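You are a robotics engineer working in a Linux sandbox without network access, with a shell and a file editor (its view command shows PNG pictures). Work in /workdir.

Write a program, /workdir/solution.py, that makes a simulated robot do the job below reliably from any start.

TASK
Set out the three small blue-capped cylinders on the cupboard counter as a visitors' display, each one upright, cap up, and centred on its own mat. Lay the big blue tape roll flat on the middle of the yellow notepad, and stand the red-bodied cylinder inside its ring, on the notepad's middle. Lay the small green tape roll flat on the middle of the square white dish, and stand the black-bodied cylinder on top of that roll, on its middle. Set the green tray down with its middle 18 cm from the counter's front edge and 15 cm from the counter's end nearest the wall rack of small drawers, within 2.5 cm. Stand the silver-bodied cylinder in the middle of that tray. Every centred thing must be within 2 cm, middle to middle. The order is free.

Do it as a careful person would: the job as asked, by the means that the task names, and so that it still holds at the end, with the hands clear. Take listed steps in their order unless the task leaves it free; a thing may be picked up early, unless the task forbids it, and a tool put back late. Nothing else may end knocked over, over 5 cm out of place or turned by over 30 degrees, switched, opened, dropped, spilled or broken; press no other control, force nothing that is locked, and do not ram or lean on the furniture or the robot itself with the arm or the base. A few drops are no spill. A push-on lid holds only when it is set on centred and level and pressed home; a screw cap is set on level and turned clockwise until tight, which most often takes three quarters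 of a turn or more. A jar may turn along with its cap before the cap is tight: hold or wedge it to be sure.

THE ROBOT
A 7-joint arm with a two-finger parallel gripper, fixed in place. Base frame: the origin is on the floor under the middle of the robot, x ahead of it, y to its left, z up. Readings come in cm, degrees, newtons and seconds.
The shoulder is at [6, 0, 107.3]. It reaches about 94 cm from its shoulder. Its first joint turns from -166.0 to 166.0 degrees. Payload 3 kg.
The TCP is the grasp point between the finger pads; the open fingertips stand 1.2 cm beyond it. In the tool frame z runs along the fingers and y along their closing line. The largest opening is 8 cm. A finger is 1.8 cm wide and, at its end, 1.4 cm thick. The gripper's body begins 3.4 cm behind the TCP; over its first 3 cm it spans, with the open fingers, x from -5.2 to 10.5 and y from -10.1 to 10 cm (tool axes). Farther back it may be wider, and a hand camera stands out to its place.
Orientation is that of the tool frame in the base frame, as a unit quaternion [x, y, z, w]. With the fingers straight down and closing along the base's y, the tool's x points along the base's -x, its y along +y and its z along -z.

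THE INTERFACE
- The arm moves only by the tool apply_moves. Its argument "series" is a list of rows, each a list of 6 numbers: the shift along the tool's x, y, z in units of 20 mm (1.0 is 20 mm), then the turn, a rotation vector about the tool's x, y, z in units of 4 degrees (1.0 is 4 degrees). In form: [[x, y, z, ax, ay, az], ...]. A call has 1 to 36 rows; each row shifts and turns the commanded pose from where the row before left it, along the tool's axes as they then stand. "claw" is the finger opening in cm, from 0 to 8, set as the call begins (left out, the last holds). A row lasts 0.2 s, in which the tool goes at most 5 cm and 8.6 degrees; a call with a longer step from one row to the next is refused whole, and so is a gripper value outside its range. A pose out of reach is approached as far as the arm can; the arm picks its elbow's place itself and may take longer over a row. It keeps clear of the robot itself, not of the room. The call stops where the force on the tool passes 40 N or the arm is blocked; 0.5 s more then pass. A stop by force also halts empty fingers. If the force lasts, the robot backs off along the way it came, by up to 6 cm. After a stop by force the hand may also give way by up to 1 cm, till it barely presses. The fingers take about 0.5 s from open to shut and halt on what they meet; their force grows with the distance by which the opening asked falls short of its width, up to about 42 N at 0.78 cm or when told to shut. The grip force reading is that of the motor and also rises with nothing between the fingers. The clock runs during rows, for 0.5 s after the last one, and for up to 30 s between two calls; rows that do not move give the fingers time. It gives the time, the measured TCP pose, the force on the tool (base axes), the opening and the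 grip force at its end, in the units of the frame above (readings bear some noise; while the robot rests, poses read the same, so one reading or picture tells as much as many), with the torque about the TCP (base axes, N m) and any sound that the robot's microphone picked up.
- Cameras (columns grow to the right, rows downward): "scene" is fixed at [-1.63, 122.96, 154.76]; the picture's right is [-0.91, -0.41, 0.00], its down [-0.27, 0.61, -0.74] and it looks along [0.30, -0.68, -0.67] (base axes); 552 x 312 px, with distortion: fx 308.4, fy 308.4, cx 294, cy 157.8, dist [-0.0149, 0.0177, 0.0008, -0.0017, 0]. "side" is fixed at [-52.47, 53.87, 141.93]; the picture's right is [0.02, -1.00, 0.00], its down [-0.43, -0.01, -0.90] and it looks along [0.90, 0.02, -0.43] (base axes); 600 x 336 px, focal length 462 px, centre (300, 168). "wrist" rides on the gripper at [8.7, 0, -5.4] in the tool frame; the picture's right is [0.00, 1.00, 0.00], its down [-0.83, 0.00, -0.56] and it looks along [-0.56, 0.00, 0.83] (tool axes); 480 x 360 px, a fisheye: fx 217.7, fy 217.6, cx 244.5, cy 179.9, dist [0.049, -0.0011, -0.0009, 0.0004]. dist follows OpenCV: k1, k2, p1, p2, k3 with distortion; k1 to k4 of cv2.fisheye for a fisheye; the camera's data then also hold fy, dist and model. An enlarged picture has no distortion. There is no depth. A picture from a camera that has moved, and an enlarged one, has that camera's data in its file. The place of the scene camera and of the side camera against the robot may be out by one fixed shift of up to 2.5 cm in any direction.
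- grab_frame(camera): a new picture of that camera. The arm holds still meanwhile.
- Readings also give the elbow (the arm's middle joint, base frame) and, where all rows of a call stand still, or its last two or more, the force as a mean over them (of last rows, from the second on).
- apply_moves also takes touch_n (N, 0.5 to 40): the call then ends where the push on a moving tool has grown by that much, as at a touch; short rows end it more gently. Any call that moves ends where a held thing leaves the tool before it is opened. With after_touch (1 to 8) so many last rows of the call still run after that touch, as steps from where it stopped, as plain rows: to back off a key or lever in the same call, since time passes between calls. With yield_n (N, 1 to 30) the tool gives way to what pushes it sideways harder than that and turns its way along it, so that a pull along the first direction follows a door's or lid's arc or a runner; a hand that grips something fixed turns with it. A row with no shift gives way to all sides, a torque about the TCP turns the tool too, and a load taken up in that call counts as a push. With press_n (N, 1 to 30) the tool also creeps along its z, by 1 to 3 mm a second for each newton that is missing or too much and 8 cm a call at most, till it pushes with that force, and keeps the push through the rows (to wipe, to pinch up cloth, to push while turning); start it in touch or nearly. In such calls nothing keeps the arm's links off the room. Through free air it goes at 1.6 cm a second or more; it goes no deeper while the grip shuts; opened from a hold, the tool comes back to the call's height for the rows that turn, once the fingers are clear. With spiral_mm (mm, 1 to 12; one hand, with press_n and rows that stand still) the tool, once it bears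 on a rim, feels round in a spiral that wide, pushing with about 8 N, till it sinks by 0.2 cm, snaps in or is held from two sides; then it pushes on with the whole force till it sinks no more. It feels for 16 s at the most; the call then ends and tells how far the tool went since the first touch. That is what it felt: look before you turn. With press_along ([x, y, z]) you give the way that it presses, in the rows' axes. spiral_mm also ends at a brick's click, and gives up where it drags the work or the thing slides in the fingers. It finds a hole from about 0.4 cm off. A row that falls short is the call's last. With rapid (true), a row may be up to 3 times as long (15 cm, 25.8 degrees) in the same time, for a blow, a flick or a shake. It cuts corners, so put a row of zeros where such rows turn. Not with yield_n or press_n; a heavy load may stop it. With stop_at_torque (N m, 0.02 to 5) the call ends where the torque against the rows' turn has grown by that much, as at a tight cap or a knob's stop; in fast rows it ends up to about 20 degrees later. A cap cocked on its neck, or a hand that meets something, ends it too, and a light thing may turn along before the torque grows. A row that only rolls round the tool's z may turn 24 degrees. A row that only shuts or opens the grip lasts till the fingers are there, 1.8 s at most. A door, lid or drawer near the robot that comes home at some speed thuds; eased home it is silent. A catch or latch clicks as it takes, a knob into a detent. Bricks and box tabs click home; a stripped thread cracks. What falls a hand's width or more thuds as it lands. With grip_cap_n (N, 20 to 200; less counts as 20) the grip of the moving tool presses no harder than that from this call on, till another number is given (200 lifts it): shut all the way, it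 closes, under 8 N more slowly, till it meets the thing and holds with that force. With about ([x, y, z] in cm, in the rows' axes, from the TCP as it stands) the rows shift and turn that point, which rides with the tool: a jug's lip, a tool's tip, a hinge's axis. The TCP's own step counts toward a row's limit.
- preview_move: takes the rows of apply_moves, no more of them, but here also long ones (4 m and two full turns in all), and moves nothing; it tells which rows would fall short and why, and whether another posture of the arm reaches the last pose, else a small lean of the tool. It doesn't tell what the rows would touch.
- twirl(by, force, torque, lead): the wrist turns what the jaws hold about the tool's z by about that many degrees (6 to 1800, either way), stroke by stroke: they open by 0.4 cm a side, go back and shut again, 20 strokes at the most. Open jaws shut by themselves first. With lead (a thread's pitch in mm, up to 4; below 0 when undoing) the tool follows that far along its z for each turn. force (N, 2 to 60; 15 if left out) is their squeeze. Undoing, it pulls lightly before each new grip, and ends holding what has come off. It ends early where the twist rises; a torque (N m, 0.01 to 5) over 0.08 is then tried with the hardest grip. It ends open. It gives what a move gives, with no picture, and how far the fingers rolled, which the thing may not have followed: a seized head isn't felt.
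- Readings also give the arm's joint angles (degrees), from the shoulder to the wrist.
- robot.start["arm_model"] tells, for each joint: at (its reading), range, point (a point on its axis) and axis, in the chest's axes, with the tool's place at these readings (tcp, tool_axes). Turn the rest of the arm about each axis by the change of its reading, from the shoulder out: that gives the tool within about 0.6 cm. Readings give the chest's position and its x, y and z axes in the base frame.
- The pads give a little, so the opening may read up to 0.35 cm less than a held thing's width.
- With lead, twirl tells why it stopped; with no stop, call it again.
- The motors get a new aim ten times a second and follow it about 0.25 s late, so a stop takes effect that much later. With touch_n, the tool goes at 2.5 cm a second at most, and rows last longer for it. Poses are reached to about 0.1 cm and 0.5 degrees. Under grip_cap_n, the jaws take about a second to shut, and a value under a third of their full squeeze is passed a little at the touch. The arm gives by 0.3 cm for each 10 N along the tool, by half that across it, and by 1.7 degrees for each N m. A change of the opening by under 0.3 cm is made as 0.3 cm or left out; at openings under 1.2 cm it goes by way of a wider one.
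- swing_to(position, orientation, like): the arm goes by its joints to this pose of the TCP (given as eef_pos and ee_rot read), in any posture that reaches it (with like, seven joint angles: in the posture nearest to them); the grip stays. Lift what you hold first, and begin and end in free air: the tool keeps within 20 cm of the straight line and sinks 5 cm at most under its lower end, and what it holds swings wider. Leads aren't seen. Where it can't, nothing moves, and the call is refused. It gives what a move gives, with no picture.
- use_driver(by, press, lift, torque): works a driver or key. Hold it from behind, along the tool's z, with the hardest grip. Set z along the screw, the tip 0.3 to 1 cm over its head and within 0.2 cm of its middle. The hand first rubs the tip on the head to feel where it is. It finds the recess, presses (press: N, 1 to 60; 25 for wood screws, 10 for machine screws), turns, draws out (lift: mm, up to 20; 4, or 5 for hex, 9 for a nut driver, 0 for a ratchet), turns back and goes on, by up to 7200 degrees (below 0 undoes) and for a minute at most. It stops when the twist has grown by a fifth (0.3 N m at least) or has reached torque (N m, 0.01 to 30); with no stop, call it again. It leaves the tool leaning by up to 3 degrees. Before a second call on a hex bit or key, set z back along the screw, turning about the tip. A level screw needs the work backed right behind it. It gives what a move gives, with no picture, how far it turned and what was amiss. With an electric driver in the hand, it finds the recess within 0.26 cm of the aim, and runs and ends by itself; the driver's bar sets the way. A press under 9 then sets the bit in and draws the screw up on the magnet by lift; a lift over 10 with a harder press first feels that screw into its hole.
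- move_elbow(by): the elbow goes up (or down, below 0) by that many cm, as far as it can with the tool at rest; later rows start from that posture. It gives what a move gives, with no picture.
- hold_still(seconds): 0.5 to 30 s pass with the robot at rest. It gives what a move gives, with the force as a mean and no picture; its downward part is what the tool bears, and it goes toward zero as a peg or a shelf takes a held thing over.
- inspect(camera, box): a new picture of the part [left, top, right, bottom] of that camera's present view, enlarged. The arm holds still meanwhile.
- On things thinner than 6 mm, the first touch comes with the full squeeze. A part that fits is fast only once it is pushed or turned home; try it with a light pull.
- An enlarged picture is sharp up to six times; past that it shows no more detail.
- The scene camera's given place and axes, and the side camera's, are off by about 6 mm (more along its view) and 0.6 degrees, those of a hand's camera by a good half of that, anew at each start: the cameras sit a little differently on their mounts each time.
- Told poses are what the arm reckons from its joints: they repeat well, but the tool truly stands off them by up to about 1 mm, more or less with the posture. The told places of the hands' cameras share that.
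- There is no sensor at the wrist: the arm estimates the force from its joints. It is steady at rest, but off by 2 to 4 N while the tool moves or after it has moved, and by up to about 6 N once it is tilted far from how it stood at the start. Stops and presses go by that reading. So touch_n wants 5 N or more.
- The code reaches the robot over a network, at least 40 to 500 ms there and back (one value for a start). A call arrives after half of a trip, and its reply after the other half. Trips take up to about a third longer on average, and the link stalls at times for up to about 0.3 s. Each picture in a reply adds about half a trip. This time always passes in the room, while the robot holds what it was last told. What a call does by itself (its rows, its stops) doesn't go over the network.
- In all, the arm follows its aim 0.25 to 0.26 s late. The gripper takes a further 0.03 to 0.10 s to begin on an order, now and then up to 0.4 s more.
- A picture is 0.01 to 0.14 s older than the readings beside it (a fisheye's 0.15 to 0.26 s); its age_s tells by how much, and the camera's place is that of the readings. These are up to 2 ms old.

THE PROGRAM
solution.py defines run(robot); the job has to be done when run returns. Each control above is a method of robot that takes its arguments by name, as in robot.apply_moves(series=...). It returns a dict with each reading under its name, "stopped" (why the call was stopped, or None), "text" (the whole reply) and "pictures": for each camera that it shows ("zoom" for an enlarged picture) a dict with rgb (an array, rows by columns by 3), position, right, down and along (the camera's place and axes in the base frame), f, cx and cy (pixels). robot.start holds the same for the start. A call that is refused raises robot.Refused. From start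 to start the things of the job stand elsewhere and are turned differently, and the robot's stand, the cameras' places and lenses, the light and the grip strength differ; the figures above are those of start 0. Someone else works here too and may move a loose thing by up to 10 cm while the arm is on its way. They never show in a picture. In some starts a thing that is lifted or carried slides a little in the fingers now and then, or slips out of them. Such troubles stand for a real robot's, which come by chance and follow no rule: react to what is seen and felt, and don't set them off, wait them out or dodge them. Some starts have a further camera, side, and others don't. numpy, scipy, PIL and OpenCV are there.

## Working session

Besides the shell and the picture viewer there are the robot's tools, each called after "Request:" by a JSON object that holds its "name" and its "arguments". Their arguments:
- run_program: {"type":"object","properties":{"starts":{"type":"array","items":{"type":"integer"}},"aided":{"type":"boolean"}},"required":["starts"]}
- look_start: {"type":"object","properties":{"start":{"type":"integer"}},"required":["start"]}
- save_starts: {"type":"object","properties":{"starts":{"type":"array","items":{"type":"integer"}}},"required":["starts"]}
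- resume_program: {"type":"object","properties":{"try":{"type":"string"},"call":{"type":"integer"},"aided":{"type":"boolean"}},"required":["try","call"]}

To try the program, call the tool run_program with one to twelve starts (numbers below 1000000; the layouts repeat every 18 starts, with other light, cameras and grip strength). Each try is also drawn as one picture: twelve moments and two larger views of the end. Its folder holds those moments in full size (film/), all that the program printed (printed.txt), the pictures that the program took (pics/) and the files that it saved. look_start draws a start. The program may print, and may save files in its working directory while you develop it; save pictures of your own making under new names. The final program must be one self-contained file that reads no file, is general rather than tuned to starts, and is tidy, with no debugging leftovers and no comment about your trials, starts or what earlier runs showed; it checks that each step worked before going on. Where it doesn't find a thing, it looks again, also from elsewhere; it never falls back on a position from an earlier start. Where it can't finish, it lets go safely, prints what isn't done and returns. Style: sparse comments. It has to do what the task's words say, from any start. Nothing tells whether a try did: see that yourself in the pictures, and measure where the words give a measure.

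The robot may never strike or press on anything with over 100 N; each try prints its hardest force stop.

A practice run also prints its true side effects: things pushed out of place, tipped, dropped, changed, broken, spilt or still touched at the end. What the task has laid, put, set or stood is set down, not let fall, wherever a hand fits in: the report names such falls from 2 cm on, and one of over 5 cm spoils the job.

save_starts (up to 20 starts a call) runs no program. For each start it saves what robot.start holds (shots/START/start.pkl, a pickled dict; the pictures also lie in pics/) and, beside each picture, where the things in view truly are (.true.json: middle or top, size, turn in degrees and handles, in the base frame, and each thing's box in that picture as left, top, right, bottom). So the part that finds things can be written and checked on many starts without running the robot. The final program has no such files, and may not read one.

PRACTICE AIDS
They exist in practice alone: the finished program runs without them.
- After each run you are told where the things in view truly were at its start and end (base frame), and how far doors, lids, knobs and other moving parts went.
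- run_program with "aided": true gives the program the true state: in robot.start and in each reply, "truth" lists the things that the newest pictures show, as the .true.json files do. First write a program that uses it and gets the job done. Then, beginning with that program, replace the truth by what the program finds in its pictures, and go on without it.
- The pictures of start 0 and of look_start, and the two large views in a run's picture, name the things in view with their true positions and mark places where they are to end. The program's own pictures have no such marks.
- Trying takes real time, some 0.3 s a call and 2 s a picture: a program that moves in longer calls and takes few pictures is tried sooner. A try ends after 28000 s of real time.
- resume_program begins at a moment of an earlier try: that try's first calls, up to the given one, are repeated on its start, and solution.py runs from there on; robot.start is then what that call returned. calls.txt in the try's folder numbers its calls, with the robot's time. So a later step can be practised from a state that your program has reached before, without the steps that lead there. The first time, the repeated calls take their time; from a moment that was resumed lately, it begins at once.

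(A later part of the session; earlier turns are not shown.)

```bash
cd /workdir/dev; cat find.py scene.py
```

```text
def plane(centre, reach, cell, across=(1.0, 0.0, 0.0)):
    """A level square grid of points; the columns run along across."""
    t = cell * np.arange(-int(reach / cell), int(reach / cell) + 1)
    return centre + t[None, :, None] * np.asarray(across) + t[:, None, None] * np.cross(UP, across)


def counter_height(views, centre, lowest, highest):
    """The level at which the views agree best on where the green and yellow things lie."""
    def agreement(z):
        pts, score = plane(np.r_[centre[:2], z], 100, 1.5), 0.0
        for key in ("green", "yellow"):
            maps = [view.look_up(key, pts) for view in views]
            pairs = [(a, b, sa * sb) for i, (a, sa) in enumerate(maps) for b, sb in maps[:i]]
            score += (sum((np.minimum(a, b) * both).sum() for a, b, both in pairs)
                      / (sum((np.maximum(a, b) * both).sum() for a, b, both in pairs) + 10))
        return score

    coarse = max(np.arange(lowest, highest, 2.5), key=agreement)
    return max(coarse + np.arange(-1.5, 2, 0.5), key=agreement) - 1.0


def templates(name, cell):
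    """For each turn of the thing, the regions that should have its colour and those that should not."""
    s = SHAPES[name]
    pts = plane(np.zeros(3), (s.get("r") or np.hypot(*s["half"])) + 1.6, cell)
    if "r" in s:
        r = np.linalg.norm(pts, axis=-1)
        core = CORES.get(name, 0.5)
        bare = [(r > s["r"] + 0.5) & (r < s["r"] + 1.4)] + ([r < core - 0.3] if name in CORES else [])
        yield 0.0, [(r > core) & (r < s["r"])], bare
        return
    for yaw in np.arange(0, 90 if name == "dish" else 180, 6.0):
        q = pts @ rot(UP, yaw)
        out = np.maximum(np.abs(q[..., 0]) - s["half"][0], np.abs(q[..., 1]) - s["half"][1])
        if name == "dish":
            rim = np.abs(out + 0.25) < 0.5
            yield yaw, [rim & (q @ heading(a) > s["half"][0] - 0.75) for a in (0, 90, 180, 270)], [out < -1.7]
        else:
            yield yaw, [(out < 0) & (out > -2.5)], [(out > 0.4) & (out < 1.5)]


def sightings(name, views, centre, reach, most):
    """The places near centre that look most like the thing, best first."""
    s = SHAPES[name]
    cell = 0.3 if name == "dish" else 0.4 if "r" in s else 0.7
    pts = plane(centre + (0.5 if name == "dish" else s["h"]) * UP, reach + (s.get("r") or np.hypot(*s["half"])) + 1.6, cell)
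    total, weight = 0.0, 0.0
    for view in views:
        value, seen = view.look_up(COLOURS[name], pts)
        if name == "dish":
            value = ramp(cv2.dilate(cv2.blur(value * seen - 3 * (1 - seen), (4, 4)), np.ones((13, 13))) - value, 0.02, 0.14)
            seen = seen * cv2.erode((view.look_up("tint", pts)[0] < 0.5).astype(np.float32), np.ones((3, 3)))
        way = view.eye - pts
        seen = seen * (way[..., 2] / (way ** 2).sum(-1)) ** 2
        total, weight = total + value * seen, weight + seen
    image, seen = (total / (weight + 1e-12)).astype(np.float32), (weight > 0).astype(np.float32)

    def share(region, doubt):
        kernel = (region / region.sum()).astype(np.float32)
        shown = cv2.filter2D(seen, -1, kernel, borderType=cv2.BORDER_CONSTANT)
        return (cv2.filter2D(image, -1, kernel, borderType=cv2.BORDER_CONSTANT) + 0.05 * doubt) / (shown + 0.05)

    yaws, scores = [], []
    for yaw, full, bare in templates(name, cell):
        filled = [share(region, 0) for region in full]
        yaws.append(yaw)
        scores.append((np.min(filled, 0) + np.mean(filled, 0)) / 2 - np.max([share(region, 0.5) for region in bare], 0))
    score, turn = np.max(scores, 0), np.argmax(scores, 0)
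    score[np.linalg.norm((pts - centre)[..., :2], axis=-1) > reach] = 0
    peaks = np.argwhere((score == ndimage.maximum_filter(score, int(3 / cell))) & (score > 0.15))
    peaks = sorted(map(tuple, peaks), key=lambda k: -score[k])[:most]
    return [Thing(name, np.r_[pts[k][:2], centre[2]], rot(UP, yaws[turn[k]])) for k in peaks]


def body_colour(views, cylinder, others):
    """Names the cylinder by its side wall, or returns None where too little of that shows."""
    out = np.tile(circle_points(1.0, (0,)), (3, 1))
    pts = (1.98 * out + np.repeat([0.6, 1.1, 1.6], 24)[:, None] * UP) @ cylinder.R.T + cylinder.p
    red, light, weight = [], [], []
    for view in views:
        way = view.eye - pts
        facing = (unit(way) * (out @ cylinder.R.T)).sum(1)
        clarity = facing * 100 / np.linalg.norm(way, axis=1)
        value, seen = view.look_up("red", pts)
        seen = seen * (clarity > 0.8) * ~hidden(view.eye, pts, others) * (view.look_up("blue", pts)[0] < 0.7)
        red.append(value)
        light.append(view.look_up("light", pts)[0])
        weight.append(seen * clarity ** 2)
    if np.count_nonzero(weight) < 6:
        return None
    red, light = np.average(red, weights=weight), np.average(light, weights=weight)
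    return "red" if red > 0.4 else "black" if light < -0.95 else "silver"


def light_drop(views, pts, outward):
    """How much darker it gets across each point, where the views agree; 0 where none shows it."""
    drops = []
    for view in views:
        (inner, a), (outer, b) = (view.look_up("light", pts + d * outward) for d in (-0.5, 0.5))
        plain = view.look_up("tint", pts - 1.0 * outward)[0] < 0.5
        drops.append(np.where(a * b > 0, np.clip((inner - outer) / 0.25, -0.5, 1) * plain, np.nan))
    drops = np.array(drops)
    count = np.isfinite(drops).sum(0)
    return (np.nansum(drops, 0) / np.maximum(count, 1) + np.where(count, np.nan_to_num(drops, nan=9).min(0), 0)) / 2


def peak(t, score):
    """The middle of the highest hump of score."""
    top = np.argmax(score)
    weight = np.maximum(score - 0.6 * score[top], 0) * (np.abs(t - t[top]) < 1.3)
    return float(t @ weight / weight.sum()) if weight.any() else float(t[top])


def front_edge(views, things, shoulder, z, angles):
    """The long edge between the robot and the things: a point on it, and the heading into the counter."""
    spots = np.array([t.p for t in things])
    best = (0.0, None, None)
    for angle in angles:
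        inward, along = heading(angle), heading(angle + 90)
        depths = np.arange(shoulder @ inward + 8, (spots @ inward).min() - 1, 0.3)
        if len(depths):
            line = np.arange((spots @ along).min() - 25, (spots @ along).max() + 25, 1.5)[:, None] * along + z * UP
            score = light_drop(views, line + depths[:, None, None] * inward, -inward).sum(1)
            if score.max() > best[0]:
                best = (score.max(), peak(depths, score) * inward + z * UP, angle)
    if best[0] < 15:
        raise Trouble("the counter's front edge was not found")
    return best[1:]


def counter_end(views, things, edge, inward, outward):
    """The front corner of the counter that lies along outward from the things."""
    t = max((thing.p - edge) @ outward for thing in things) + np.arange(1, 60, 0.25)
    corners = edge + t[:, None] * outward
    end = light_drop(views, corners[:, None] + np.arange(1.5, 25)[:, None] * inward, outward).mean(1)
    front = [light_drop(views, corners[:, None] + side * np.arange(1.0, 7)[:, None] * outward, -inward).mean(1)
             for side in (-1, 1)]
    score = end * ramp(front[0] - front[1], -0.2, 0.3)
    if score.max() < 0.15:
        raise Trouble("an end of the counter was not found")
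    return edge + peak(t, score) * outward


def drawer_rack(views, corner, inward, along, length):
    """Finds the rack by its row of four black knobs."""
    cell, spacing = 0.47, 20
    face = (corner + np.arange(-20, length + 20, cell)[None, :, None] * along
            + np.arange(6, 50, cell)[:, None, None] * UP)
    best = (0.0, None)
    for depth in np.arange(25, 70, 0.75):
        pts, blobs = face + depth * inward, []
        for view in views:
            light, seen = view.look_up("light", pts)
            blob = ramp(cv2.morphologyEx(light, cv2.MORPH_BLACKHAT, np.ones((9, 9))), 0.1, 0.7) * (light < -0.7)
            blobs.append(np.where(seen > 0, cv2.blur(blob, (3, 3)), 9))
        blobs = np.sort(blobs, 0)
        knob = np.where(blobs[1] < 9, blobs[0], 0)
        row = sum(np.sqrt(knob[:, i * spacing:knob.shape[1] - (3 - i) * spacing]) for i in range(4)) / 4
        if row.max() > best[0]:
            best = (row.max(), pts[np.unravel_index(np.argmax(row), row.shape)] + 1.5 * spacing * cell * along)
    if best[0] < 0.4:
        raise Trouble("the wall rack was not found")
    return Thing("rack", best[1] + 7.7 * inward - 3.0 * UP, rot(UP, bearing(inward)))


class Counter:
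    """The counter top: u runs in from the front edge, v along it from the end nearest the rack."""

    def __init__(self, corners, inward, rack=None):
        near, far = sorted(corners, key=lambda c: apart(c, rack.p)) if rack else corners
        self.corner, self.inward, self.along = near, inward, unit(far - near)
        self.length, self.z, self.rack = apart(near, far), near[2], rack
        self.depth = self.place(rack.p)[0] + rack.shape["half"][0] if rack else 60.0
        self.grid = self.point(*np.meshgrid(np.arange(0, self.depth, 0.5), np.arange(0, self.length, 0.5), indexing="ij"))
        self.covered, self.clutter = np.zeros(self.grid.shape[:2], bool), []

    def point(self, u, v, h=0.0):
        return self.corner + np.multiply.outer(u, self.inward) + np.multiply.outer(v, self.along) + h * UP

    def place(self, p):
        return (p - self.corner) @ self.inward, (p - self.corner) @ self.along

    def margin(self, p):
        u, v = self.place(p)
        return np.minimum(np.minimum(u, self.depth - u), np.minimum(v, self.length - v))

    def cover(self, thing):
        """The area in square cm of cloth, paper and the like that lies under the thing."""
        return 0.25 * np.count_nonzero(thing.distance(self.grid[self.covered] + (thing.p[2] - self.z + 0.1) * UP) < 0.5)

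    def map_clutter(self, views, things):
        """Notes what else lies on the counter, and carves boxes out of the views for what stands up."""
        levels = np.arange(1.5, 12, 1.5)
        pts = self.grid + np.r_[0.1, levels][:, None, None, None] * UP
        votes, shown, marks = 0, 0, 0
        for view in views:
            free = view.free.copy()
            for thing in things:
                hull = cv2.convexHull(view.pixels(thing.points()).round().astype(np.int32))
                cv2.fillConvexPoly(free, hull, 0)
                cv2.polylines(free, [hull], True, 0, 5)
            uv = view.pixels(pts)
            seen = sample(free, uv) > 0.99
            votes = votes + seen * (sample(np.maximum(view.maps["green"], view.maps["warm"]), uv) > 0.4)
            shown = shown + seen
            light, tinted = sample(view.maps["light"], uv[0]), sample(view.maps["tint"], uv[0]) > 0.5
            plain = (seen[0] & ~tinted).astype(np.float32)
            usual = cv2.GaussianBlur(light * plain, (0, 0), 14) / (cv2.GaussianBlur(plain, (0, 0), 14) + 1e-6)
            marks = marks + seen[0] * (tinted | (light > usual + 0.06))
        marked = ndimage.binary_opening(marks > 0.6 * np.maximum(shown[0], 1), iterations=2)
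        self.covered = ndimage.binary_dilation(marked, iterations=3)
        solid = np.cumprod((votes[1:] >= 2) & (votes[1:] == shown[1:]), 0)
        for layer, level in zip(solid[::2], levels[::2]):
            labels, count = ndimage.label(ndimage.binary_opening(layer))
            for i in range(1, count + 1):
                middle, size, turn = cv2.minAreaRect(self.grid[labels == i][:, :2].astype(np.float32))
                shape = dict(half=np.array(size) / 2 + 0.5, h=level + 2.5)
                self.clutter.append(Thing("clutter", [*middle, self.z], rot(UP, turn), shape))


# Each of these can lie on the ones before it.
LAYERS = ("pad", "tray", "dish", "ring", "roll") + CYLINDERS
LABELS = dict(pad="notepad", tray="green tray", dish="white dish", ring="blue tape roll", roll="green tape roll",
              red="red cylinder", black="black cylinder", silver="silver cylinder")


def convincing(fit):
    return fit.shown >= 0.25 and fit.agree >= 0.7 and fit.spread < 0.35


class Scene:
    """What is known of the counter, the things on it and the load in the hand (in the tool frame)."""

    def __init__(self, arm):
        self.arm = arm
        self.camera = self.counter = self.z = self.load = None
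        self.things, self.last_seen = {}, {}

    @property
    def missing(self):
        return [name for name in LAYERS if name not in self.things and not (self.load and self.load.name == name)]

    def lose(self, name):
        self.last_seen[name] = self.things.pop(name)

    def carried(self):
        return self.load.at(self.arm.tcp + self.arm.axes @ self.load.p, self.arm.axes @ self.load.R)

    def others(self, name):
        return ([thing for thing in self.things.values() if thing.name != name]
                + (self.counter.clutter if self.counter else []) + ([self.carried()] if self.load else []))

    def look(self):
        picture = self.arm.robot.grab_frame(camera="wrist")["pictures"]["wrist"]
        self.camera = self.camera or Camera(picture)
        return View(self.camera, picture, self.arm.tcp, self.arm.axes, self.arm.gap)

    def bearer(self, thing):
        """The name of what the thing rests on (None for the counter) and the height of that surface."""
        best = (None, self.z)
        for name in LAYERS[:min(LAYERS.index(thing.name), LAYERS.index("red"))]:
            if name in self.things:
                other = self.things[name]
                s, q = other.shape, ((thing.p - other.p) @ other.R)[:2]
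                if "r" in s:
                    over = thing.name in CYLINDERS and (s["hole"] if name == "ring" else -1) < np.hypot(*q) < s["r"]
                else:
                    over = (np.abs(q) < s["half"]).all()
                height = other.p[2] + s.get("floor", s["h"])
                if over and height > best[1]:
                    best = (name, height)
        return best

    def fitted(self, seed, views):
        thing = seed
        for _ in range(2):
            level = self.bearer(thing)[1]
            thing = refine(views, thing.at([*thing.p[:2], level], rot(UP, thing.yaw)), self.others(thing.name))
            if abs(self.bearer(thing)[1] - level) < 0.05:
                break
        return thing

    def is_right_one(self, thing, views):
        if thing.name not in CYLINDERS:
            return True
        others = self.others(thing.name)
        if any(other.name in CYLINDERS and np.linalg.norm(other.p - thing.p) < 2.5 for other in others):
            return False
        colour = body_colour(views, thing, others)
        if len(set(self.missing) & set(CYLINDERS)) > 1:
            return colour == thing.name
        return colour is None or (colour == "red") == (thing.name == "red")

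    def search(self, name, views, centre, reach):
        """Looks for a missing thing within reach (cm) of centre."""
        seeds = sightings(name, views, np.r_[centre[:2], self.z], reach, 6 if name in CYLINDERS else 3)
        roll = self.things.get("roll")
        if roll and apart(roll.p, centre) < reach and (name == "dish" or name in CYLINDERS):
            seeds += [Thing(name, roll.p, rot(UP, yaw)) for yaw in ((0, 45) if name == "dish" else (0,))]
        for seed in seeds:
            turns = (0, -15, 15) if name == "dish" else (0,)
            thing = max((self.fitted(seed.at(seed.p, rot(UP, turn) @ seed.R), views) for turn in turns),
                        key=lambda fit: fit.agree - 0.05 * fit.misfit)
            if convincing(thing) and self.is_right_one(thing, views):
                self.things[name] = thing
                return True
        return False

    def check(self, view, needed=(), watched=None):
        """Brings the things in view up to date. The needed ones have to be measured; the watched
        one only has to be where it was."""
        for name in LAYERS:
            thing = self.things.get(name)
            if thing and (name in needed or name == watched or apart(thing.p, view.eye) < 32):
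                fit = self.fitted(thing, [view])
                if convincing(fit):
                    if name in needed or apart(fit.p, thing.p) > (0.4 if name == watched else 1.2):
                        self.things[name] = fit
                    continue
                edges = Edges(view, thing, self.others(name), 0.5)
                shown = edges.shown.sum()
                gone = shown > (0.2 if name == watched else 0.6) * len(edges.shown) and edges.agree.sum() < 0.4 * shown
                if gone or name in needed:
                    self.lose(name)
            if name in self.missing and name in self.last_seen and apart(self.last_seen[name].p, view.eye) < 40:
                self.search(name, [view], self.last_seen[name].p, 15)

    def measure_load(self, view):
        """Finds how the load lies in the fingers now."""
        tcp, axes = self.arm.tcp, self.arm.axes
        for reaches in ((0.8, 0.5, 0.3), (2.0, 1.2, 0.6, 0.3)):
            fit = refine([view], self.carried(), [], (1.0, 0.15, 1.0, 1.5, 8, 1.5), axes, tcp, reaches)
            if fit.shown > 0.15 and fit.agree > 0.6:
                self.load = fit.at((fit.p - tcp) @ axes, axes.T @ fit.R)
                return True
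        return False

    def risk(self, pose, gap, load=None, skip=None):
        """How tight the pose is for the hand and its load; infinite where they would touch something."""
        cost = self.arm.strain(pose)
        if cost == np.inf:
            return cost
        pts = np.vstack([PALM, finger_points(gap)] + ([load.points()] if load else [])) @ pose.R.T + pose.p
        counter = self.counter
        rooms = [counter.depth - counter.place(pts)[0].max() - 2.5, pts[:, 2].min() - self.z,
                 counter.rack.distance(pts[pts[:, 2] > counter.rack.p[2] - 8]).min(initial=9) - 2.0]
        for thing in list(self.things.values()) + counter.clutter:
            low = pts[pts[:, 2] < thing.top + 1.5]
            if thing.name != skip and len(low):
                rooms.append(thing.distance(low).min())
        return np.inf if min(rooms) < 0.08 else cost + sum(max(1.5 - room, 0) ** 2 for room in rooms)
```

```bash
cd /workdir/dev; cat job.py; cat trace.py; cat simlib.py
```

```text
# Height of the pads' middle on the thing, distance of the gripped wall from its middle, the width
# between the pads, openings to choose from, and how much the fingers open to let go.
GRIPS = {
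    "roll": dict(height=1.8, wall=0.0, width=6.2, openings=(8.0, 7.2), release=1.0),
    "ring": dict(height=1.85, wall=4.7, width=1.8, openings=(4.0, 2.5), release=0.5),
    "tray": dict(height=1.4, wall=5.55, width=0.4, openings=(3.0, 1.6), release=1.6)}
GRIPS.update({name: dict(height=1.45, wall=0.0, width=4.0, openings=(6.5, 5.0), release=1.4) for name in CYLINDERS})

ORDER = ("roll", "tray", "silver", "red", "ring", "black")
BASES = dict(roll="dish", tray=None, silver="tray", red="pad", ring="pad", black="roll")
AFTER = dict(silver="tray", ring="red", black="roll")
TRAY_SPOT = (18.0, 15.0)
CARRY, HOVER, HIGH = 4.4, 11.0, 24.0
ROLLS = np.arange(-90.0, 196, 15)
TRIES = 7


def holding(grip, spot, yaw):
    """The pose, near that yaw, in which a thing that lies in the hand as grip stands level on spot."""
    tilt = np.degrees(np.arctan2(grip.R[0, 2], -grip.R[2, 2]))
    if "half" in grip.shape:
        yaw = wrap(spot.yaw - bearing(Pose(UP, 0, tilt).R @ grip.R[:, 0]), yaw, 180)
    return Pose(spot.p - Pose(UP, yaw, tilt).R @ grip.p, yaw, tilt)


def grips(name, tilt):
    """The ways in which the thing can lie in a hand that is tilted so, in the tool frame."""
    g, R = GRIPS[name], Pose(UP, 0, tilt).R
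    height = g["height"] + (abs(tilt) / 120 if name in CYLINDERS else 0)
    return [Thing(name, np.array([0, side, -height]) @ R + [0, 0, PAD_MIDDLE], R.T) for side in {-g["wall"], g["wall"]}]


def viewing(target, pose, z, load=None):
    """The pose at that height, shifted so that the camera sees the target's far edge past the hand."""
    ahead, tilt = heading(pose.yaw), np.radians(pose.tilt)
    eye = pose.at_height(z).p + pose.R @ CAMERA
    sight = (eye[2] - target.top) * np.tan(np.radians(36 if load else 42) - tilt)
    beyond = ((target.points() - eye) @ ahead).max() - sight + (max(load.shape.get("r", 0) - 3.1, 0) if load else 0)
    return pose.at_height(z).shifted(beyond * ahead)


class Job:
    def __init__(self, robot):
        self.arm = Arm(robot)
        self.scene = Scene(self.arm)
        self.things = self.scene.things
        self.tries = dict.fromkeys(ORDER, 0)
        self.checked = False

    # Moving

    def go(self, path, pace=3.0, **options):
        """Moves; returns whether a touch ended the move."""
        stopped = self.arm.move(path, pace, **options)
        load = self.scene.load
        if load and self.arm.gap < max(GRIPS[load.name]["width"] - 1.5, 0.07):
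            self.scene.last_seen[load.name], self.scene.load = self.scene.carried(), None
            raise Trouble(f"the {LABELS[load.name]} slipped out of the fingers")
        if stopped and ("touch_n" not in options or stopped == "it fell short"):
            raise Trouble(f"the arm stopped: {stopped}")
        return bool(stopped)

    def carry_height(self, pose, load):
        return self.scene.z + CARRY - (load.points() @ pose.R.T)[:, 2].min()

    def toll(self, path, gap):
        """The cost of a path. A load is kept over the counter and, where it can be, away from other things."""
        scene, load, cost = self.scene, self.scene.load, 0.0
        below = (lambda pose: pose.p + pose.R @ load.middle)
        edge = min(6.0, *(scene.counter.margin(below(pose)) - 0.5 for pose in (path[0], path[-1]))) if load else 0
        for start, end in zip(path, path[1:]):
            count = int(np.ceil(start.steps_to(end, 2.5, 9.0)))
            for pose in (start.toward(end, (i + 1) / count) for i in range(count)):
                cost += 0.1 + 0.2 * scene.risk(pose, gap, load)
                if load:
                    p, size = below(pose), load.shape.get("r", 7.0)
                    cost += np.inf if scene.counter.margin(p) < edge else 0
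                    for thing in scene.others(None)[:-1]:
                        room = thing.distance(np.r_[p[:2], thing.top - 0.1]) - size
                        cost += 0.3 * ramp(-room, -2, 0) * min(thing.shape["h"], 2) ** 2 / 4
                if cost == np.inf:
                    return cost
        return cost

    def travel(self, goal, **options):
        """Goes to the pose by the safest of a few ways; an empty hand rises first."""
        counter, here, load = self.scene.counter, self.arm.pose, self.scene.load
        start, end = (pose if load else pose.at_height(max(pose.p[2], self.scene.z + HOVER)) for pose in (here, goal))
        ways = [[]]
        for depth in (30.0, 20.0):
            ways.append([pose.shifted(min(depth - counter.place(pose.p)[0], 0) * counter.inward) for pose in (start, end)])
            ways.append([pose.shifted((depth - counter.place(pose.p)[0]) * counter.inward) for pose in (start, end)])
        aside = np.cross(UP, unit(end.p - start.p))
        ways += [[start.toward(end, 0.5).shifted(d * aside)] for d in (-14, -7, 7, 14)]
        gap = max(self.arm.gap, options.get("claw", 0))
        costs = [self.toll([start, *way, end], gap) + 0.3 * len(way) for way in ways]
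        if min(costs) == np.inf:
            raise Trouble("there is no free way for the hand")
        path = [here, start, *ways[np.argmin(costs)], end, goal]
        if start is not here and start.p[2] > here.p[2] + 1:
            self.go([start])
        self.go([pose for last, pose in zip(path[1:], path[2:]) if last.steps_to(pose, 0.05, 0.2) > 1] or [goal],
                2.0 if load else 3.0, **options)

    def visit(self, target, height=HOVER):
        """Takes a picture of the target with the empty hand."""
        options = []
        for tilt in (0.0, 25.0, -15.0):
            for yaw in self.arm.azimuth(target.p) + ROLLS:
                pose = viewing(target, Pose(target.p, yaw, tilt), self.scene.z + height)
                options.append((self.scene.risk(pose, 8) + abs(tilt) / 40 + abs(yaw - self.arm.pose.yaw) / 200, pose))
        cost, pose = min(options, key=lambda option: option[0])
        if cost == np.inf:
            raise Trouble("a place that had to be looked at is out of reach")
        self.travel(pose, claw=8)
        return self.scene.look()

    def stand_back(self):
        counter = self.scene.counter
        azimuth = self.arm.azimuth(counter.point(15, np.clip(counter.place(self.arm.tcp)[1], 15, counter.length - 15)))
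        p = self.arm.polar(40, azimuth, 0)
        roll = np.clip(self.arm.pose.yaw - self.arm.azimuth(self.arm.tcp), -60, 160)
        self.travel(Pose([*p[:2], self.scene.z + HIGH], azimuth + roll), claw=8)

    # Looking

    def look_from(self, radius, azimuth, rise, yaw, tilt):
        self.go([Pose(self.arm.polar(radius, azimuth, rise), yaw, tilt)], claw=8)
        if self.arm.twisted:
            self.arm.untwist()
            self.arm.grip(8)
        return self.scene.look()

    def face_notepad(self):
        start = self.arm.azimuth(self.arm.tcp)
        for azimuth in np.clip(start + np.array([0, -50, 50, -100, 100]), -140, 140):
            view = self.look_from(34, azimuth, 23, azimuth, -5)
            labels, count = ndimage.label(view.maps["yellow"] * view.free > 0.5)
            sizes = np.bincount(labels.ravel())[1:]
            if count and sizes.max() > 600:
                middle = ndimage.center_of_mass(labels == np.argmax(sizes) + 1)[::-1]
                return view, view.on_plane(middle, self.arm.shoulder[2] - 18)
        raise Trouble("the notepad was not found")

    def outline_counter(self, views, angles):
        things = list(self.things.values())
        edge, angle = front_edge(views, things, self.arm.shoulder, self.scene.z, angles)
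        return [counter_end(views, things, edge, heading(angle), heading(angle + side)) for side in (-90, 90)], angle

    def survey(self, swerve):
        """Looks over the whole counter, sets the camera right and finds everything on it."""
        scene, arm = self.scene, self.arm
        view, pad = self.face_notepad()
        facing, centre = arm.azimuth(pad) + swerve, 0.75 * pad + 0.25 * arm.shoulder
        views = [view] + [self.look_from(33, facing + turn, 24, facing + turn, -6) for turn in (-30, 30)]
        scene.z = counter_height(views, centre, arm.shoulder[2] - 45, arm.shoulder[2] + 2)
        for name in scene.missing:
            if name != "dish":
                scene.search(name, views, centre, 65)
        if len(self.things) < 3:
            raise Trouble("too few things were found on the counter")
        corners, angle = self.outline_counter(views, facing + np.arange(-60, 60, 1.5))
        counter = Counter(corners, heading(angle))
        facing = arm.azimuth(counter.point(30, counter.length / 2)) + swerve
        wall = [self.look_from(42, facing + turn, 22, (facing + turn + angle) / 2, -33) for turn in (12, -32)]
        for turn in (-25, 22):
            views.append(self.look_from(48, facing + turn, scene.z + 26 - arm.shoulder[2], facing + turn + 175, 22))
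        views += wall
        things, lift = calibrate(views, list(self.things.values()))
        scene.z += lift
        self.things.update({thing.name: thing for thing in things})
        corners, angle = self.outline_counter(views[:5], angle + np.arange(-3, 3, 0.25))
        rack = drawer_rack(views[:3] + wall, corners[0], heading(angle), heading(angle + 90), apart(*corners))
        scene.counter = counter = Counter(corners, heading(angle), rack)
        centre = counter.point(counter.depth / 2, counter.length / 2)
        for name in scene.missing:
            if not scene.search(name, views[:5], centre, counter.length / 2 + 5):
                likely = [t for t in sightings(name, views[:5], centre, counter.length / 2 + 5, 5) if counter.margin(t.p) > 0]
                scene.last_seen.update({name: thing for thing in likely[:1]})
        counter.map_clutter(views, [*self.things.values(), *scene.last_seen.values()])

    def hunt(self, name):
        """Looks for a missing thing where it was last seen, then all over the counter."""
        scene, counter = self.scene, self.scene.counter
        last = scene.last_seen.get(name)
        spots = [Thing(name, counter.point(u, v * counter.length)) for u in (14, 36) for v in (0.2, 0.5, 0.75)]
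        if last:
            last = last.at([*last.p[:2], scene.z], rot(UP, last.yaw))
            scene.check(self.visit(last))
            spots = [last] + sorted(spots, key=lambda spot: apart(spot.p, last.p))
        for spot in spots:
            if name in self.things:
                return
            view = self.visit(spot, HIGH)
            scene.check(view)
            if name in self.things or scene.search(name, [view], spot.p, 30):
                return
            for seed in sightings(name, [view], spot.p, 30, 2):
                if counter.margin(seed.p) > 0 and scene.search(name, [self.visit(seed)], seed.p, 8):
                    return
        raise Trouble(f"the {LABELS[name]} was not found")

    def inspect(self):
        for group in (("pad", "ring", "red"), ("tray", "silver"), ("dish", "roll", "black")):
            if all(name in self.things for name in group):
                self.scene.check(self.visit(self.things[group[0]]), group)

    # The goals

    def tray_spots(self):
        counter = self.scene.counter
        tray = self.things.get("tray") or self.scene.carried()
        yaw, spots = wrap(bearing(counter.along), self.tray_yaw, 90), []
        for turn in (0, 90):
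            for du, dv in ((0, 0), (0, -0.7), (0, 0.7), (-0.7, 0), (0.7, 0)):
                spot = tray.at(counter.point(TRAY_SPOT[0] + du, TRAY_SPOT[1] + dv), rot(UP, yaw + turn))
                fixed = [other for other in self.in_the_way(spot) if other not in GRIPS]
                spots.append((spot, 100 * len(fixed) + 0.3 * counter.cover(spot) + 0.3 * np.hypot(du, dv) + turn / 30))
        return min(spots, key=lambda spot: spot[1])[0]

    def goal(self, name):
        if name == "tray":
            return self.tray_spots()
        base = self.things[BASES[name]]
        middle = self.things["red"].p if name == "ring" else base.p
        return Thing(name, [*middle[:2], base.p[2] + base.shape.get("floor", base.shape["h"])])

    def offset(self, name):
        """How far the thing is from where it belongs, in cm; infinite if it does not rest on its base."""
        thing, base = self.things.get(name), BASES[name]
        if not thing or self.scene.bearer(thing)[0] != base:
            return np.inf
        if name == "ring" and ("red" not in self.things or apart(thing.p, self.things["red"].p) > 1.9):
            return np.inf
        if name == "roll" and np.abs((thing.p - self.things[base].p) @ self.things[base].R)[:2].max() > 0.7:
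            return np.inf
        return apart(thing.p, self.things[base].p if base else self.scene.counter.point(*TRAY_SPOT))

    def done(self, name):
        return self.offset(name) < dict(ring=1.7, tray=1.6, red=0.7 if self.offset("ring") > 1.7 else 1.5).get(name, 1.3)

    def in_the_way(self, spot):
        """The names of the things that leave no room at spot."""
        def touching(other):
            if spot.name in CYLINDERS and other.name == "ring" and apart(spot.p, other.p) < other.shape["r"]:
                return True
            lifted = spot.at(spot.p + 0.25 * UP)
            return min(other.distance(lifted.points()).min(), lifted.distance(other.points() + 0.3 * UP).min()) < 0.1

        return [other.name for other in self.scene.others(spot.name)
                if other.name not in (spot.name, BASES[spot.name]) and touching(other)]

    def parking(self, name, near):
        """A bare place on the counter for the thing, away from all else."""
        scene, counter = self.scene, self.scene.counter
        taken = [thing for thing in scene.others(name) if thing.name != name]
        taken += [] if name == "tray" else [Thing("tray", counter.point(*TRAY_SPOT), rot(UP, bearing(counter.along)))]
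        spots = []
        for u in np.arange(8, 42, 3.0):
            for v in np.arange(8, counter.length - 8, 3.0):
                spot = Thing(name, counter.point(u, v), rot(UP, self.tray_yaw))
                pts = spot.points()
                room = min([thing.distance(pts).min() for thing in taken] + [counter.margin(pts).min()]
                           + [scene.last_seen[lost].distance(pts).min() - 8 for lost in scene.missing])
                strain = self.arm.strain(Pose(spot.p, self.arm.azimuth(spot.p) + 50))
                spots.append((max(5 - room, 0) ** 2 + 0.1 * counter.cover(spot) + strain + apart(spot.p, near) / 15, spot))
        return min(spots, key=lambda spot: spot[0])[1]

    # Picking and placing

    def placing(self, grip, spot, yaw):
        pose = holding(grip, spot, yaw)
        if grip.name == "ring" and "red" in self.things and apart(spot.p, self.things["red"].p) < 0.5:
            # Leaves room for the inner finger between the ring and the cylinder.
            pose = pose.shifted(unit((pose.p - spot.p) * [1, 1, 0]))
        return pose

    def outlook(self, pose, grip, spot, target):
        return viewing(self.things[target] if target else spot, pose, self.carry_height(pose, grip), grip) \
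            if target or "r" in grip.shape else pose.at_height(self.carry_height(pose, grip))

    def placings(self, grip, spot, target):
        """The cost and the pose of each way to put the thing down."""
        g, scene, ways = GRIPS[grip.name], self.scene, []
        for yaw in self.arm.azimuth(spot.p) + (ROLLS if "r" in grip.shape else np.array([-45.0, 135.0])):
            pose = self.placing(grip, spot, yaw)
            cost = scene.risk(pose, g["width"] + g["release"], skip=grip.name)
            if cost < np.inf:
                look = self.outlook(pose, grip, spot, target)
                cost += 0.5 * sum(scene.risk(q, g["width"], skip=grip.name) for q in (look, pose.at_height(look.p[2] + 2)))
                cost += max(7 - scene.counter.margin(look.p + look.R @ grip.middle), 0) ** 2 / 4
                ways.append((cost, pose))
        return ways

    def plan(self, name, spot, target):
        """The best grasp from which the thing can also be put down at spot."""
        thing, g, best = self.things[name], GRIPS[name], (np.inf,)
        for tilt in (0.0, 15.0, 24.0, 32.0, 40.0):
            for grip in grips(name, tilt):
                ends = self.placings(grip, spot, target) if tilt / 15 < best[0] else []
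                for yaw in self.arm.azimuth(thing.p) + (ROLLS if "r" in grip.shape else np.array([-45.0, 135.0])):
                    for penalty, opening in enumerate(g["openings"] if ends else ()):
                        pose = holding(grip, thing, yaw)
                        cost = (self.scene.risk(pose, opening, skip=name) + self.scene.risk(self.hovering(pose), 8) / 2
                                + tilt / 15 + 1.5 * penalty + abs(pose.yaw - self.arm.pose.yaw) / 400
                                + min(cost + abs(end.yaw - pose.yaw) / 200 for cost, end in ends))
                        if cost < best[0]:
                            best = (cost, grip, pose.yaw, opening)
        if best[0] == np.inf:
            raise Trouble(f"the hand has no room to move the {LABELS[name]}")
        return best[1:]

    def hovering(self, pose):
        return pose.at_height(self.scene.z + HOVER).shifted((1 + pose.tilt / 8) * heading(pose.yaw))

    def watch(self, needed=(), watched=None):
        """Takes a picture and brings all that it shows up to date."""
        view = self.scene.look()
        if self.scene.load and not self.scene.measure_load(view):
            raise Trouble(f"the {LABELS[self.scene.load.name]} does not sit in the fingers as it should")
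        self.scene.check(view, needed, watched)
        for name in (*needed, watched):
            if name in self.scene.missing:
                raise Trouble(f"the {LABELS[name]} is no longer where it was")

    def pick(self, name, spot, target):
        scene, arm = self.scene, self.arm
        grip, yaw, opening = self.plan(name, spot, target)
        pose = holding(grip, self.things[name], yaw)
        self.travel(self.hovering(pose), claw=8)
        for height in (self.things[name].shape["h"] + 1.3, None):
            self.watch([name])
            expected, pose = pose, holding(grip, self.things[name], yaw)
            if expected.steps_to(pose, 2.0, 15) > 1 or scene.risk(pose, opening, skip=name) == np.inf:
                raise Trouble(f"the {LABELS[name]} or something beside it has been moved")
            if height:
                self.go([pose.shifted(max(height, 3.5) * UP)], claw=opening)
        if apart(expected.p, pose.p) > 0.3:
            self.go([pose.at_height(arm.tcp[2])], 1.0)
        if self.go([pose], 0.8, touch_n=8) and arm.tcp[2] > pose.p[2] + 0.3:
            scene.lose(name)
            raise Trouble(f"the fingers met something on the way down to the {LABELS[name]}")
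        arm.grip(0)
        if not max(GRIPS[name]["width"] - 0.7, 0.07) < arm.gap < GRIPS[name]["width"] + 0.4:
            scene.lose(name)
            arm.grip(opening)
            raise Trouble(f"the fingers did not close on the {LABELS[name]}")
        thing = self.things.pop(name)
        scene.load = thing.at((thing.p - arm.tcp) @ arm.axes * [1, 0, 1] + [0, grip.p[1], 0], arm.axes.T @ thing.R)
        self.go([pose.at_height(self.carry_height(pose, scene.load))], 1.5)
        self.watch()

    def place(self, find_spot, target):
        """Carries the load to its spot, which may change with each look, and sets it down."""
        scene, arm, name = self.scene, self.arm, self.scene.load.name
        needed = [target] if target else []
        for _ in range(4):
            spot = find_spot()
            ways = [(cost + abs(pose.yaw - arm.pose.yaw) / 200, pose) for cost, pose in self.placings(scene.load, spot, target)]
            cost, pose = min(ways, key=lambda way: way[0], default=(np.inf, None))
            if cost == np.inf or self.in_the_way(spot):
                raise Trouble(f"there is no room to set the {LABELS[name]} down")
            self.travel(self.outlook(pose, scene.load, spot, target))
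            self.watch(needed)
            if apart(find_spot().p, spot.p) > 2.5:
                continue
            spot = find_spot()
            pose = self.placing(scene.load, spot, pose.yaw)
            above = pose.at_height(max(self.carry_height(pose, scene.load), pose.p[2] + 1.2))
            self.go([arm.pose.at_height(above.p[2]), above], 1.5)
            self.watch(watched=target)
            if apart(find_spot().p, spot.p) > 0.4 or self.in_the_way(spot):
                continue
            pose = self.placing(scene.load, spot, pose.yaw)
            if self.lower(pose):
                return self.release()
            self.go([above], 1.0)
        raise Trouble(f"the {LABELS[name]} would not go down at its place")

    def lower(self, pose):
        """Lowers the load till it touches; returns whether it did so at the right height."""
        if self.arm.pose.steps_to(pose.at_height(self.arm.pose.p[2]), 0.15, 1.0) > 1:
            self.go([pose.at_height(self.arm.pose.p[2])], 1.0)
        touched = self.go([pose.shifted(0.6 * UP)], 0.8, touch_n=7) or self.go([pose.shifted(-1.0 * UP)], 0.15, touch_n=6)
        return touched and self.arm.tcp[2] < pose.p[2] + 0.4

    def release(self):
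        thing = self.scene.carried()
        self.arm.grip(self.arm.gap + GRIPS[thing.name]["release"])
        self.things[thing.name], self.scene.load = thing, None
        self.go([self.arm.pose.shifted(4.2 * UP)], 1.5)
        return thing

    def transfer(self, name, find_spot, base=None, target=None):
        if self.arm.twisted:
            self.stand_back()
            self.arm.untwist()
        self.pick(name, find_spot(), target)
        thing = self.place(find_spot, target)
        seen = self.things[target] if target and name != "ring" else thing
        look = viewing(seen, self.arm.pose, self.scene.z + HOVER)
        if self.scene.risk(look, 8) < np.inf:
            self.travel(look, claw=8)
            view = self.scene.look()
        else:
            view = self.visit(seen)
        self.scene.check(view, [name, target])

    def advance(self, name):
        """Clears what is on the thing or at its place, or else brings it there."""
        thing = self.things[name]
        riders = [other.name for other in self.things.values() if self.scene.bearer(other)[0] == name]
        blockers = riders + [other for other in self.in_the_way(thing) if other == "ring" and name in CYLINDERS
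                             and apart(thing.p, self.things["ring"].p) < 2.5]
        blockers += [other for other in self.in_the_way(self.goal(name)) if other in GRIPS]
        if blockers:
            blocker = max(blockers, key=LAYERS.index)
            spot = self.parking(blocker, self.things[blocker].p)
            self.transfer(blocker, lambda: spot)
        else:
            self.transfer(name, lambda: self.goal(name), target="red" if name == "ring" else BASES[name])

    def put_down(self):
        """Gets the hand empty without a fall."""
        if self.scene.load:
            try:
                spot = self.parking(self.scene.load.name, self.scene.carried().p)
                self.place(lambda: spot, None)
            except Trouble as trouble:
                print(f"Could not put it aside: {trouble}.")
        if self.scene.load:
            drop = self.scene.carried().points()[:, 2].min() - self.scene.z + 1.0
            self.go([self.arm.pose.shifted(-drop * UP)], 0.25, touch_n=6)
            self.scene.lose(self.release().name)

    def next_step(self):
        ready = [name for name in ORDER if not self.done(name) and self.tries[name] < TRIES
                 and (name not in AFTER or self.done(AFTER[name]))
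                 and name in self.things and (BASES[name] in self.things or not BASES[name])]
        return min(ready, key=lambda name: self.tries[name] // 3, default=None)

    def work(self):
        for swerve in (0, 12, -12):
            try:
                self.survey(swerve)
                break
            except Trouble as trouble:
                print(f"Looking again: {trouble}.")
                self.things.clear()
        else:
            return
        self.tray_yaw = self.things["tray"].yaw if "tray" in self.things else bearing(self.scene.counter.along)
        hunts = dict.fromkeys(LAYERS, 0)
        for _ in range(80):
            try:
                self.put_down()
                lost = [name for name in self.scene.missing if hunts[name] < 2]
                if lost:
                    hunts[lost[0]] += 1
                    self.hunt(lost[0])
                    hunts[lost[0]] = 0
                elif name := self.next_step():
                    self.tries[name] += 1
                    self.checked = False
                    self.advance(name)
                elif self.checked:
                    return
                else:
                    self.inspect()
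                    self.checked = True
            except Trouble as trouble:
                print(f"Trying again: {trouble}.")


def run(robot):
    job = Job(robot)
    job.work()
    if job.scene.counter:
        try:
            job.put_down()
            job.stand_back()
        except Trouble as trouble:
            print(f"Could not draw back: {trouble}.")
    left = [LABELS[name] for name in ORDER if not (job.scene.counter and job.done(name))]
    print("Not in place: " + ", ".join(left) + "." if left else "The display is set out.")


import pickle, traceback, time as _time
_f = open("log.txt", "a")
def LOG(*a):
    _f.write(" ".join(str(x) for x in a) + "\n"); _f.flush()
np.set_printoptions(precision=2, suppress=True, linewidth=200)
_print = print
def print(*a):
    LOG("PRINT", *a); _print(*a)
_views = []
def _uv(scene, p):
    return np.r_[scene.counter.place(p), p[2] - scene.z] if scene.counter else p
def _wrap(cls, name, after):
    old = getattr(cls, name)
    def new(self, *a, **k):
        r = old(self, *a, **k)
        after(self, r, *a, **k)
        return r
    setattr(cls, name, new)
_S = []; _last = []
def _look(s, view):
    if not _S: _S.append(s)
    st = s.arm.state
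    _views.append(dict(tag=str(len(_views)), pic=_last[0]["pictures"]["wrist"], pos=s.arm.tcp, axes=s.arm.axes, gap=s.arm.gap, truth=_last[0].get("truth"),
                       W={n: (t.p, t.R) for n, t in s.things.items()}, load=s.load and (s.load.name, s.load.p, s.load.R), z=s.z, mount=s.camera.mount))
    LOG("  look", len(_views) - 1, "t", st["t"])
_wrap(Scene, "look", _look)
def _call(arm, r, control, **k):
    if control != "grab_frame":
        st = arm.state
        LOG("      ", control[:5], len(k.get("series", [])), {a: b for a, b in k.items() if a not in ("series", "position", "orientation", "like")}, _uv(_S[0], arm.tcp) if _S else arm.tcp,
            "yaw %.0f tilt %.0f" % (arm.measured().yaw, arm.measured().tilt), "gap", arm.gap, "J", np.round(st["joint angles"]).astype(int), "F", st["contact_force"], r or "", st.get("sound") or "")
_wrap(Arm, "call", _call)
def _fit(s, t, seed, views):
    if not convincing(t) and t.shown > 0.25 or apart(t.p, seed.p) > 0.5 and convincing(t):
        LOG("    fit", t.name, _uv(s, seed.p), "->", _uv(s, t.p), "shown %.2f agree %.2f spread %.2f misfit %.2f" % (t.shown, t.agree, t.spread, t.misfit))
_wrap(Scene, "fitted", _fit)
_wrap(Scene, "lose", lambda s, r, n: LOG("    LOSE", n))
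_wrap(Scene, "search", lambda s, r, n, *a: LOG("    search", n, r, _uv(s, s.things[n].p) if r else ""))
_wrap(Scene, "measure_load", lambda s, r, v: LOG("    load", r, s.load.name, s.load.p, "axis", s.load.R[:, 2]))
_wrap(Job, "survey", lambda j, r, *a: LOG("SURVEY z %.2f" % j.scene.z, j.scene.camera.mount, "corner", j.scene.counter.corner, "ang %.1f" % bearing(j.scene.counter.inward), "L %.1f D %.1f" % (j.scene.counter.length, j.scene.counter.depth),
      "rack", _uv(j.scene, j.scene.counter.rack.p), {n: _uv(j.scene, t.p) for n, t in j.things.items()}, [(_uv(j.scene, c.p)[:2], float(c.shape["h"])) for c in j.scene.counter.clutter]))
_wrap(Job, "plan", lambda j, r, n, spot, t: LOG("PLAN", n, _uv(j.scene, j.things[n].p), "->", _uv(j.scene, spot.p), "grip", r[0].p, "yaw %.0f" % r[1], "open", r[2]))
_wrap(Job, "lower", lambda j, r, pose: LOG("    lower", r, j.arm.tcp - pose.p))
_wrap(Job, "transfer", lambda j, r, n, *a, **k: LOG("PLACED", n, "offset %.2f" % j.offset(n)))
_wrap(Job, "inspect", lambda j, r: LOG("INSPECT", {n: round(j.offset(n), 2) for n in ORDER}))
_run = run
def run(robot):
    t = _time.process_time()
    grab = robot.grab_frame
    def grab_frame(**k):
        _last[:] = [grab(**k)]
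        return _last[0]
    robot.grab_frame = grab_frame
    try:
        _run(robot)
    except Exception:
        LOG(traceback.format_exc()); raise
    finally:
        LOG("CPU %.1f" % (_time.process_time() - t))
        pickle.dump(_views, open("views.pkl", "wb"))cat: simlib.py: No such file or directory
```

```bash
cd /workdir; ls; cat build.sh simlib.py devlib.py sheet.py; ls runs | tail -20; nproc; free -g
```

```text
build.sh
cframe.py
collect_views.py
colstat.py
dev
devlib.py
hand.py
mounts.pkl
pics
runs
sheet.py
shots
simlib.py
solution.py
start0
t_b.py
t_bias.py
t_cal.py
t_clut.py
t_dish.py
t_edge.py
t_find.py
t_ref.py
t_tip.py
tools_truth.py
tri.py
#!/bin/sh
cd /workdir/dev
cat geom.py arm.py view.py fit.py find.py scene.py job.py > ../solution.py
[ "$1" = dev ] && cat trace.py >> ../solution.py
cd .. && python -c "import ast;ast.parse(open('solution.py').read())" && wc -l solution.py
import pickle,glob,sys,time,json
for f in ('geom','arm','view','fit','find','scene','job'): exec(compile(open(f'/workdir/dev/{f}.py').read(),f,'exec'))
np.set_printoptions(precision=2,suppress=True,linewidth=200)
class Fake:
    Refused=KeyError
def world(s):
    r=Fake();r.start=pickle.load(open(f'/workdir/shots/{s}/start.pkl','rb'));job=Job(r);W=job.things
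    T=[]
    for f in glob.glob(f'/workdir/shots/{s}/pics/*.true.json'):
        d=json.load(open(f));T+=d if isinstance(d,list) else d['things']
    names={'masking tape':'ring','insulating tape':'roll','notepad':'pad','finished goods tray':'tray','weighing dish':'dish','finished small-bore cylinder':'black'}
    for t in T:
        if t['name']=='cupboard counter':
            a=wrap(t['yaw']+180);u,v=heading(a),heading(a+90);o=np.array(t['top'])-22*u-46*v
    for t in T:
        n=names.get(t['name'])
        if n=='dish' and 'top' in t: W[n]=Thing(n,np.array(t['top'])-0.3*UP,rot(UP,t['yaw']))
        elif n and 'centre' in t: W[n]=Thing(n,[*t['centre'][:2],t['foot_top_z'][0]],rot(UP,t['yaw']+(90 if n=='pad' else 0)))
    rack=Thing('rack',o+53.3*u+25*v+22*UP,rot(UP,a))
    C=job.scene.counter=Counter([o,o+92*v],u,rack);job.scene.z=o[2]
    for n,p in dict(red=(20,42),black=(20,53),silver=(9,43)).items(): W[n]=Thing(n,C.point(*p))
    job.tray_yaw=a+90
    return job
import pickle,glob,sys,time
for f in ('geom','arm','view','fit','find'):
    try: exec(compile(open(f'/workdir/dev/{f}.py').read(),f,'exec'))
    except FileNotFoundError: pass
def load(run):
    L=pickle.load(open(run+'/views.pkl','rb'))
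    cam=Camera(L[0]['pic'])
    return cam,L
def mk(cam,v): return View(cam,v['pic'],v['pos'],v['axes'],v['gap'])
def truth(v): return {n:Thing(n,*x) for n,x in v['W'].items()}
def cframe(L):
    for l in L:
        for t in l['truth']:
            if t['name']=='cupboard counter':
                a=wrap(t['yaw']+180);u,v=heading(a),heading(a+90);return np.array(t['top'])-22*u-46*v,u,v,a
import cv2,pickle,numpy as np,sys
V=pickle.load(open(sys.argv[1]+'/views.pkl','rb'))
sel=sys.argv[2:] 
ims=[]
for i,v in enumerate(V):
    if str(i) in sel or v['tag'] in sel:
        im=v['pic']['rgb'][...,::-1].copy();cv2.putText(im,'%d %s'%(i,v['tag']),(150,350),0,.6,(0,255,255),1);ims.append(im)
while len(ims)%4: ims.append(ims[0]*0)
cv2.imwrite('pics/a.png',np.vstack([np.hstack(ims[i:i+4]) for i in range(0,len(ims),4)]))
002_start3
003_start0
003_start4
004_start3
005_start5
006_start18
006_start19
006_start20
006_start21
006_start22
006_start24
006_start25
006_start26
006_start27
006_start28
007_start25
008_start18
009_start18
2
               total        used        free      shared  buff/cache   available
Mem:               3           0           3           0           0           3
Swap:              0           0           0
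```

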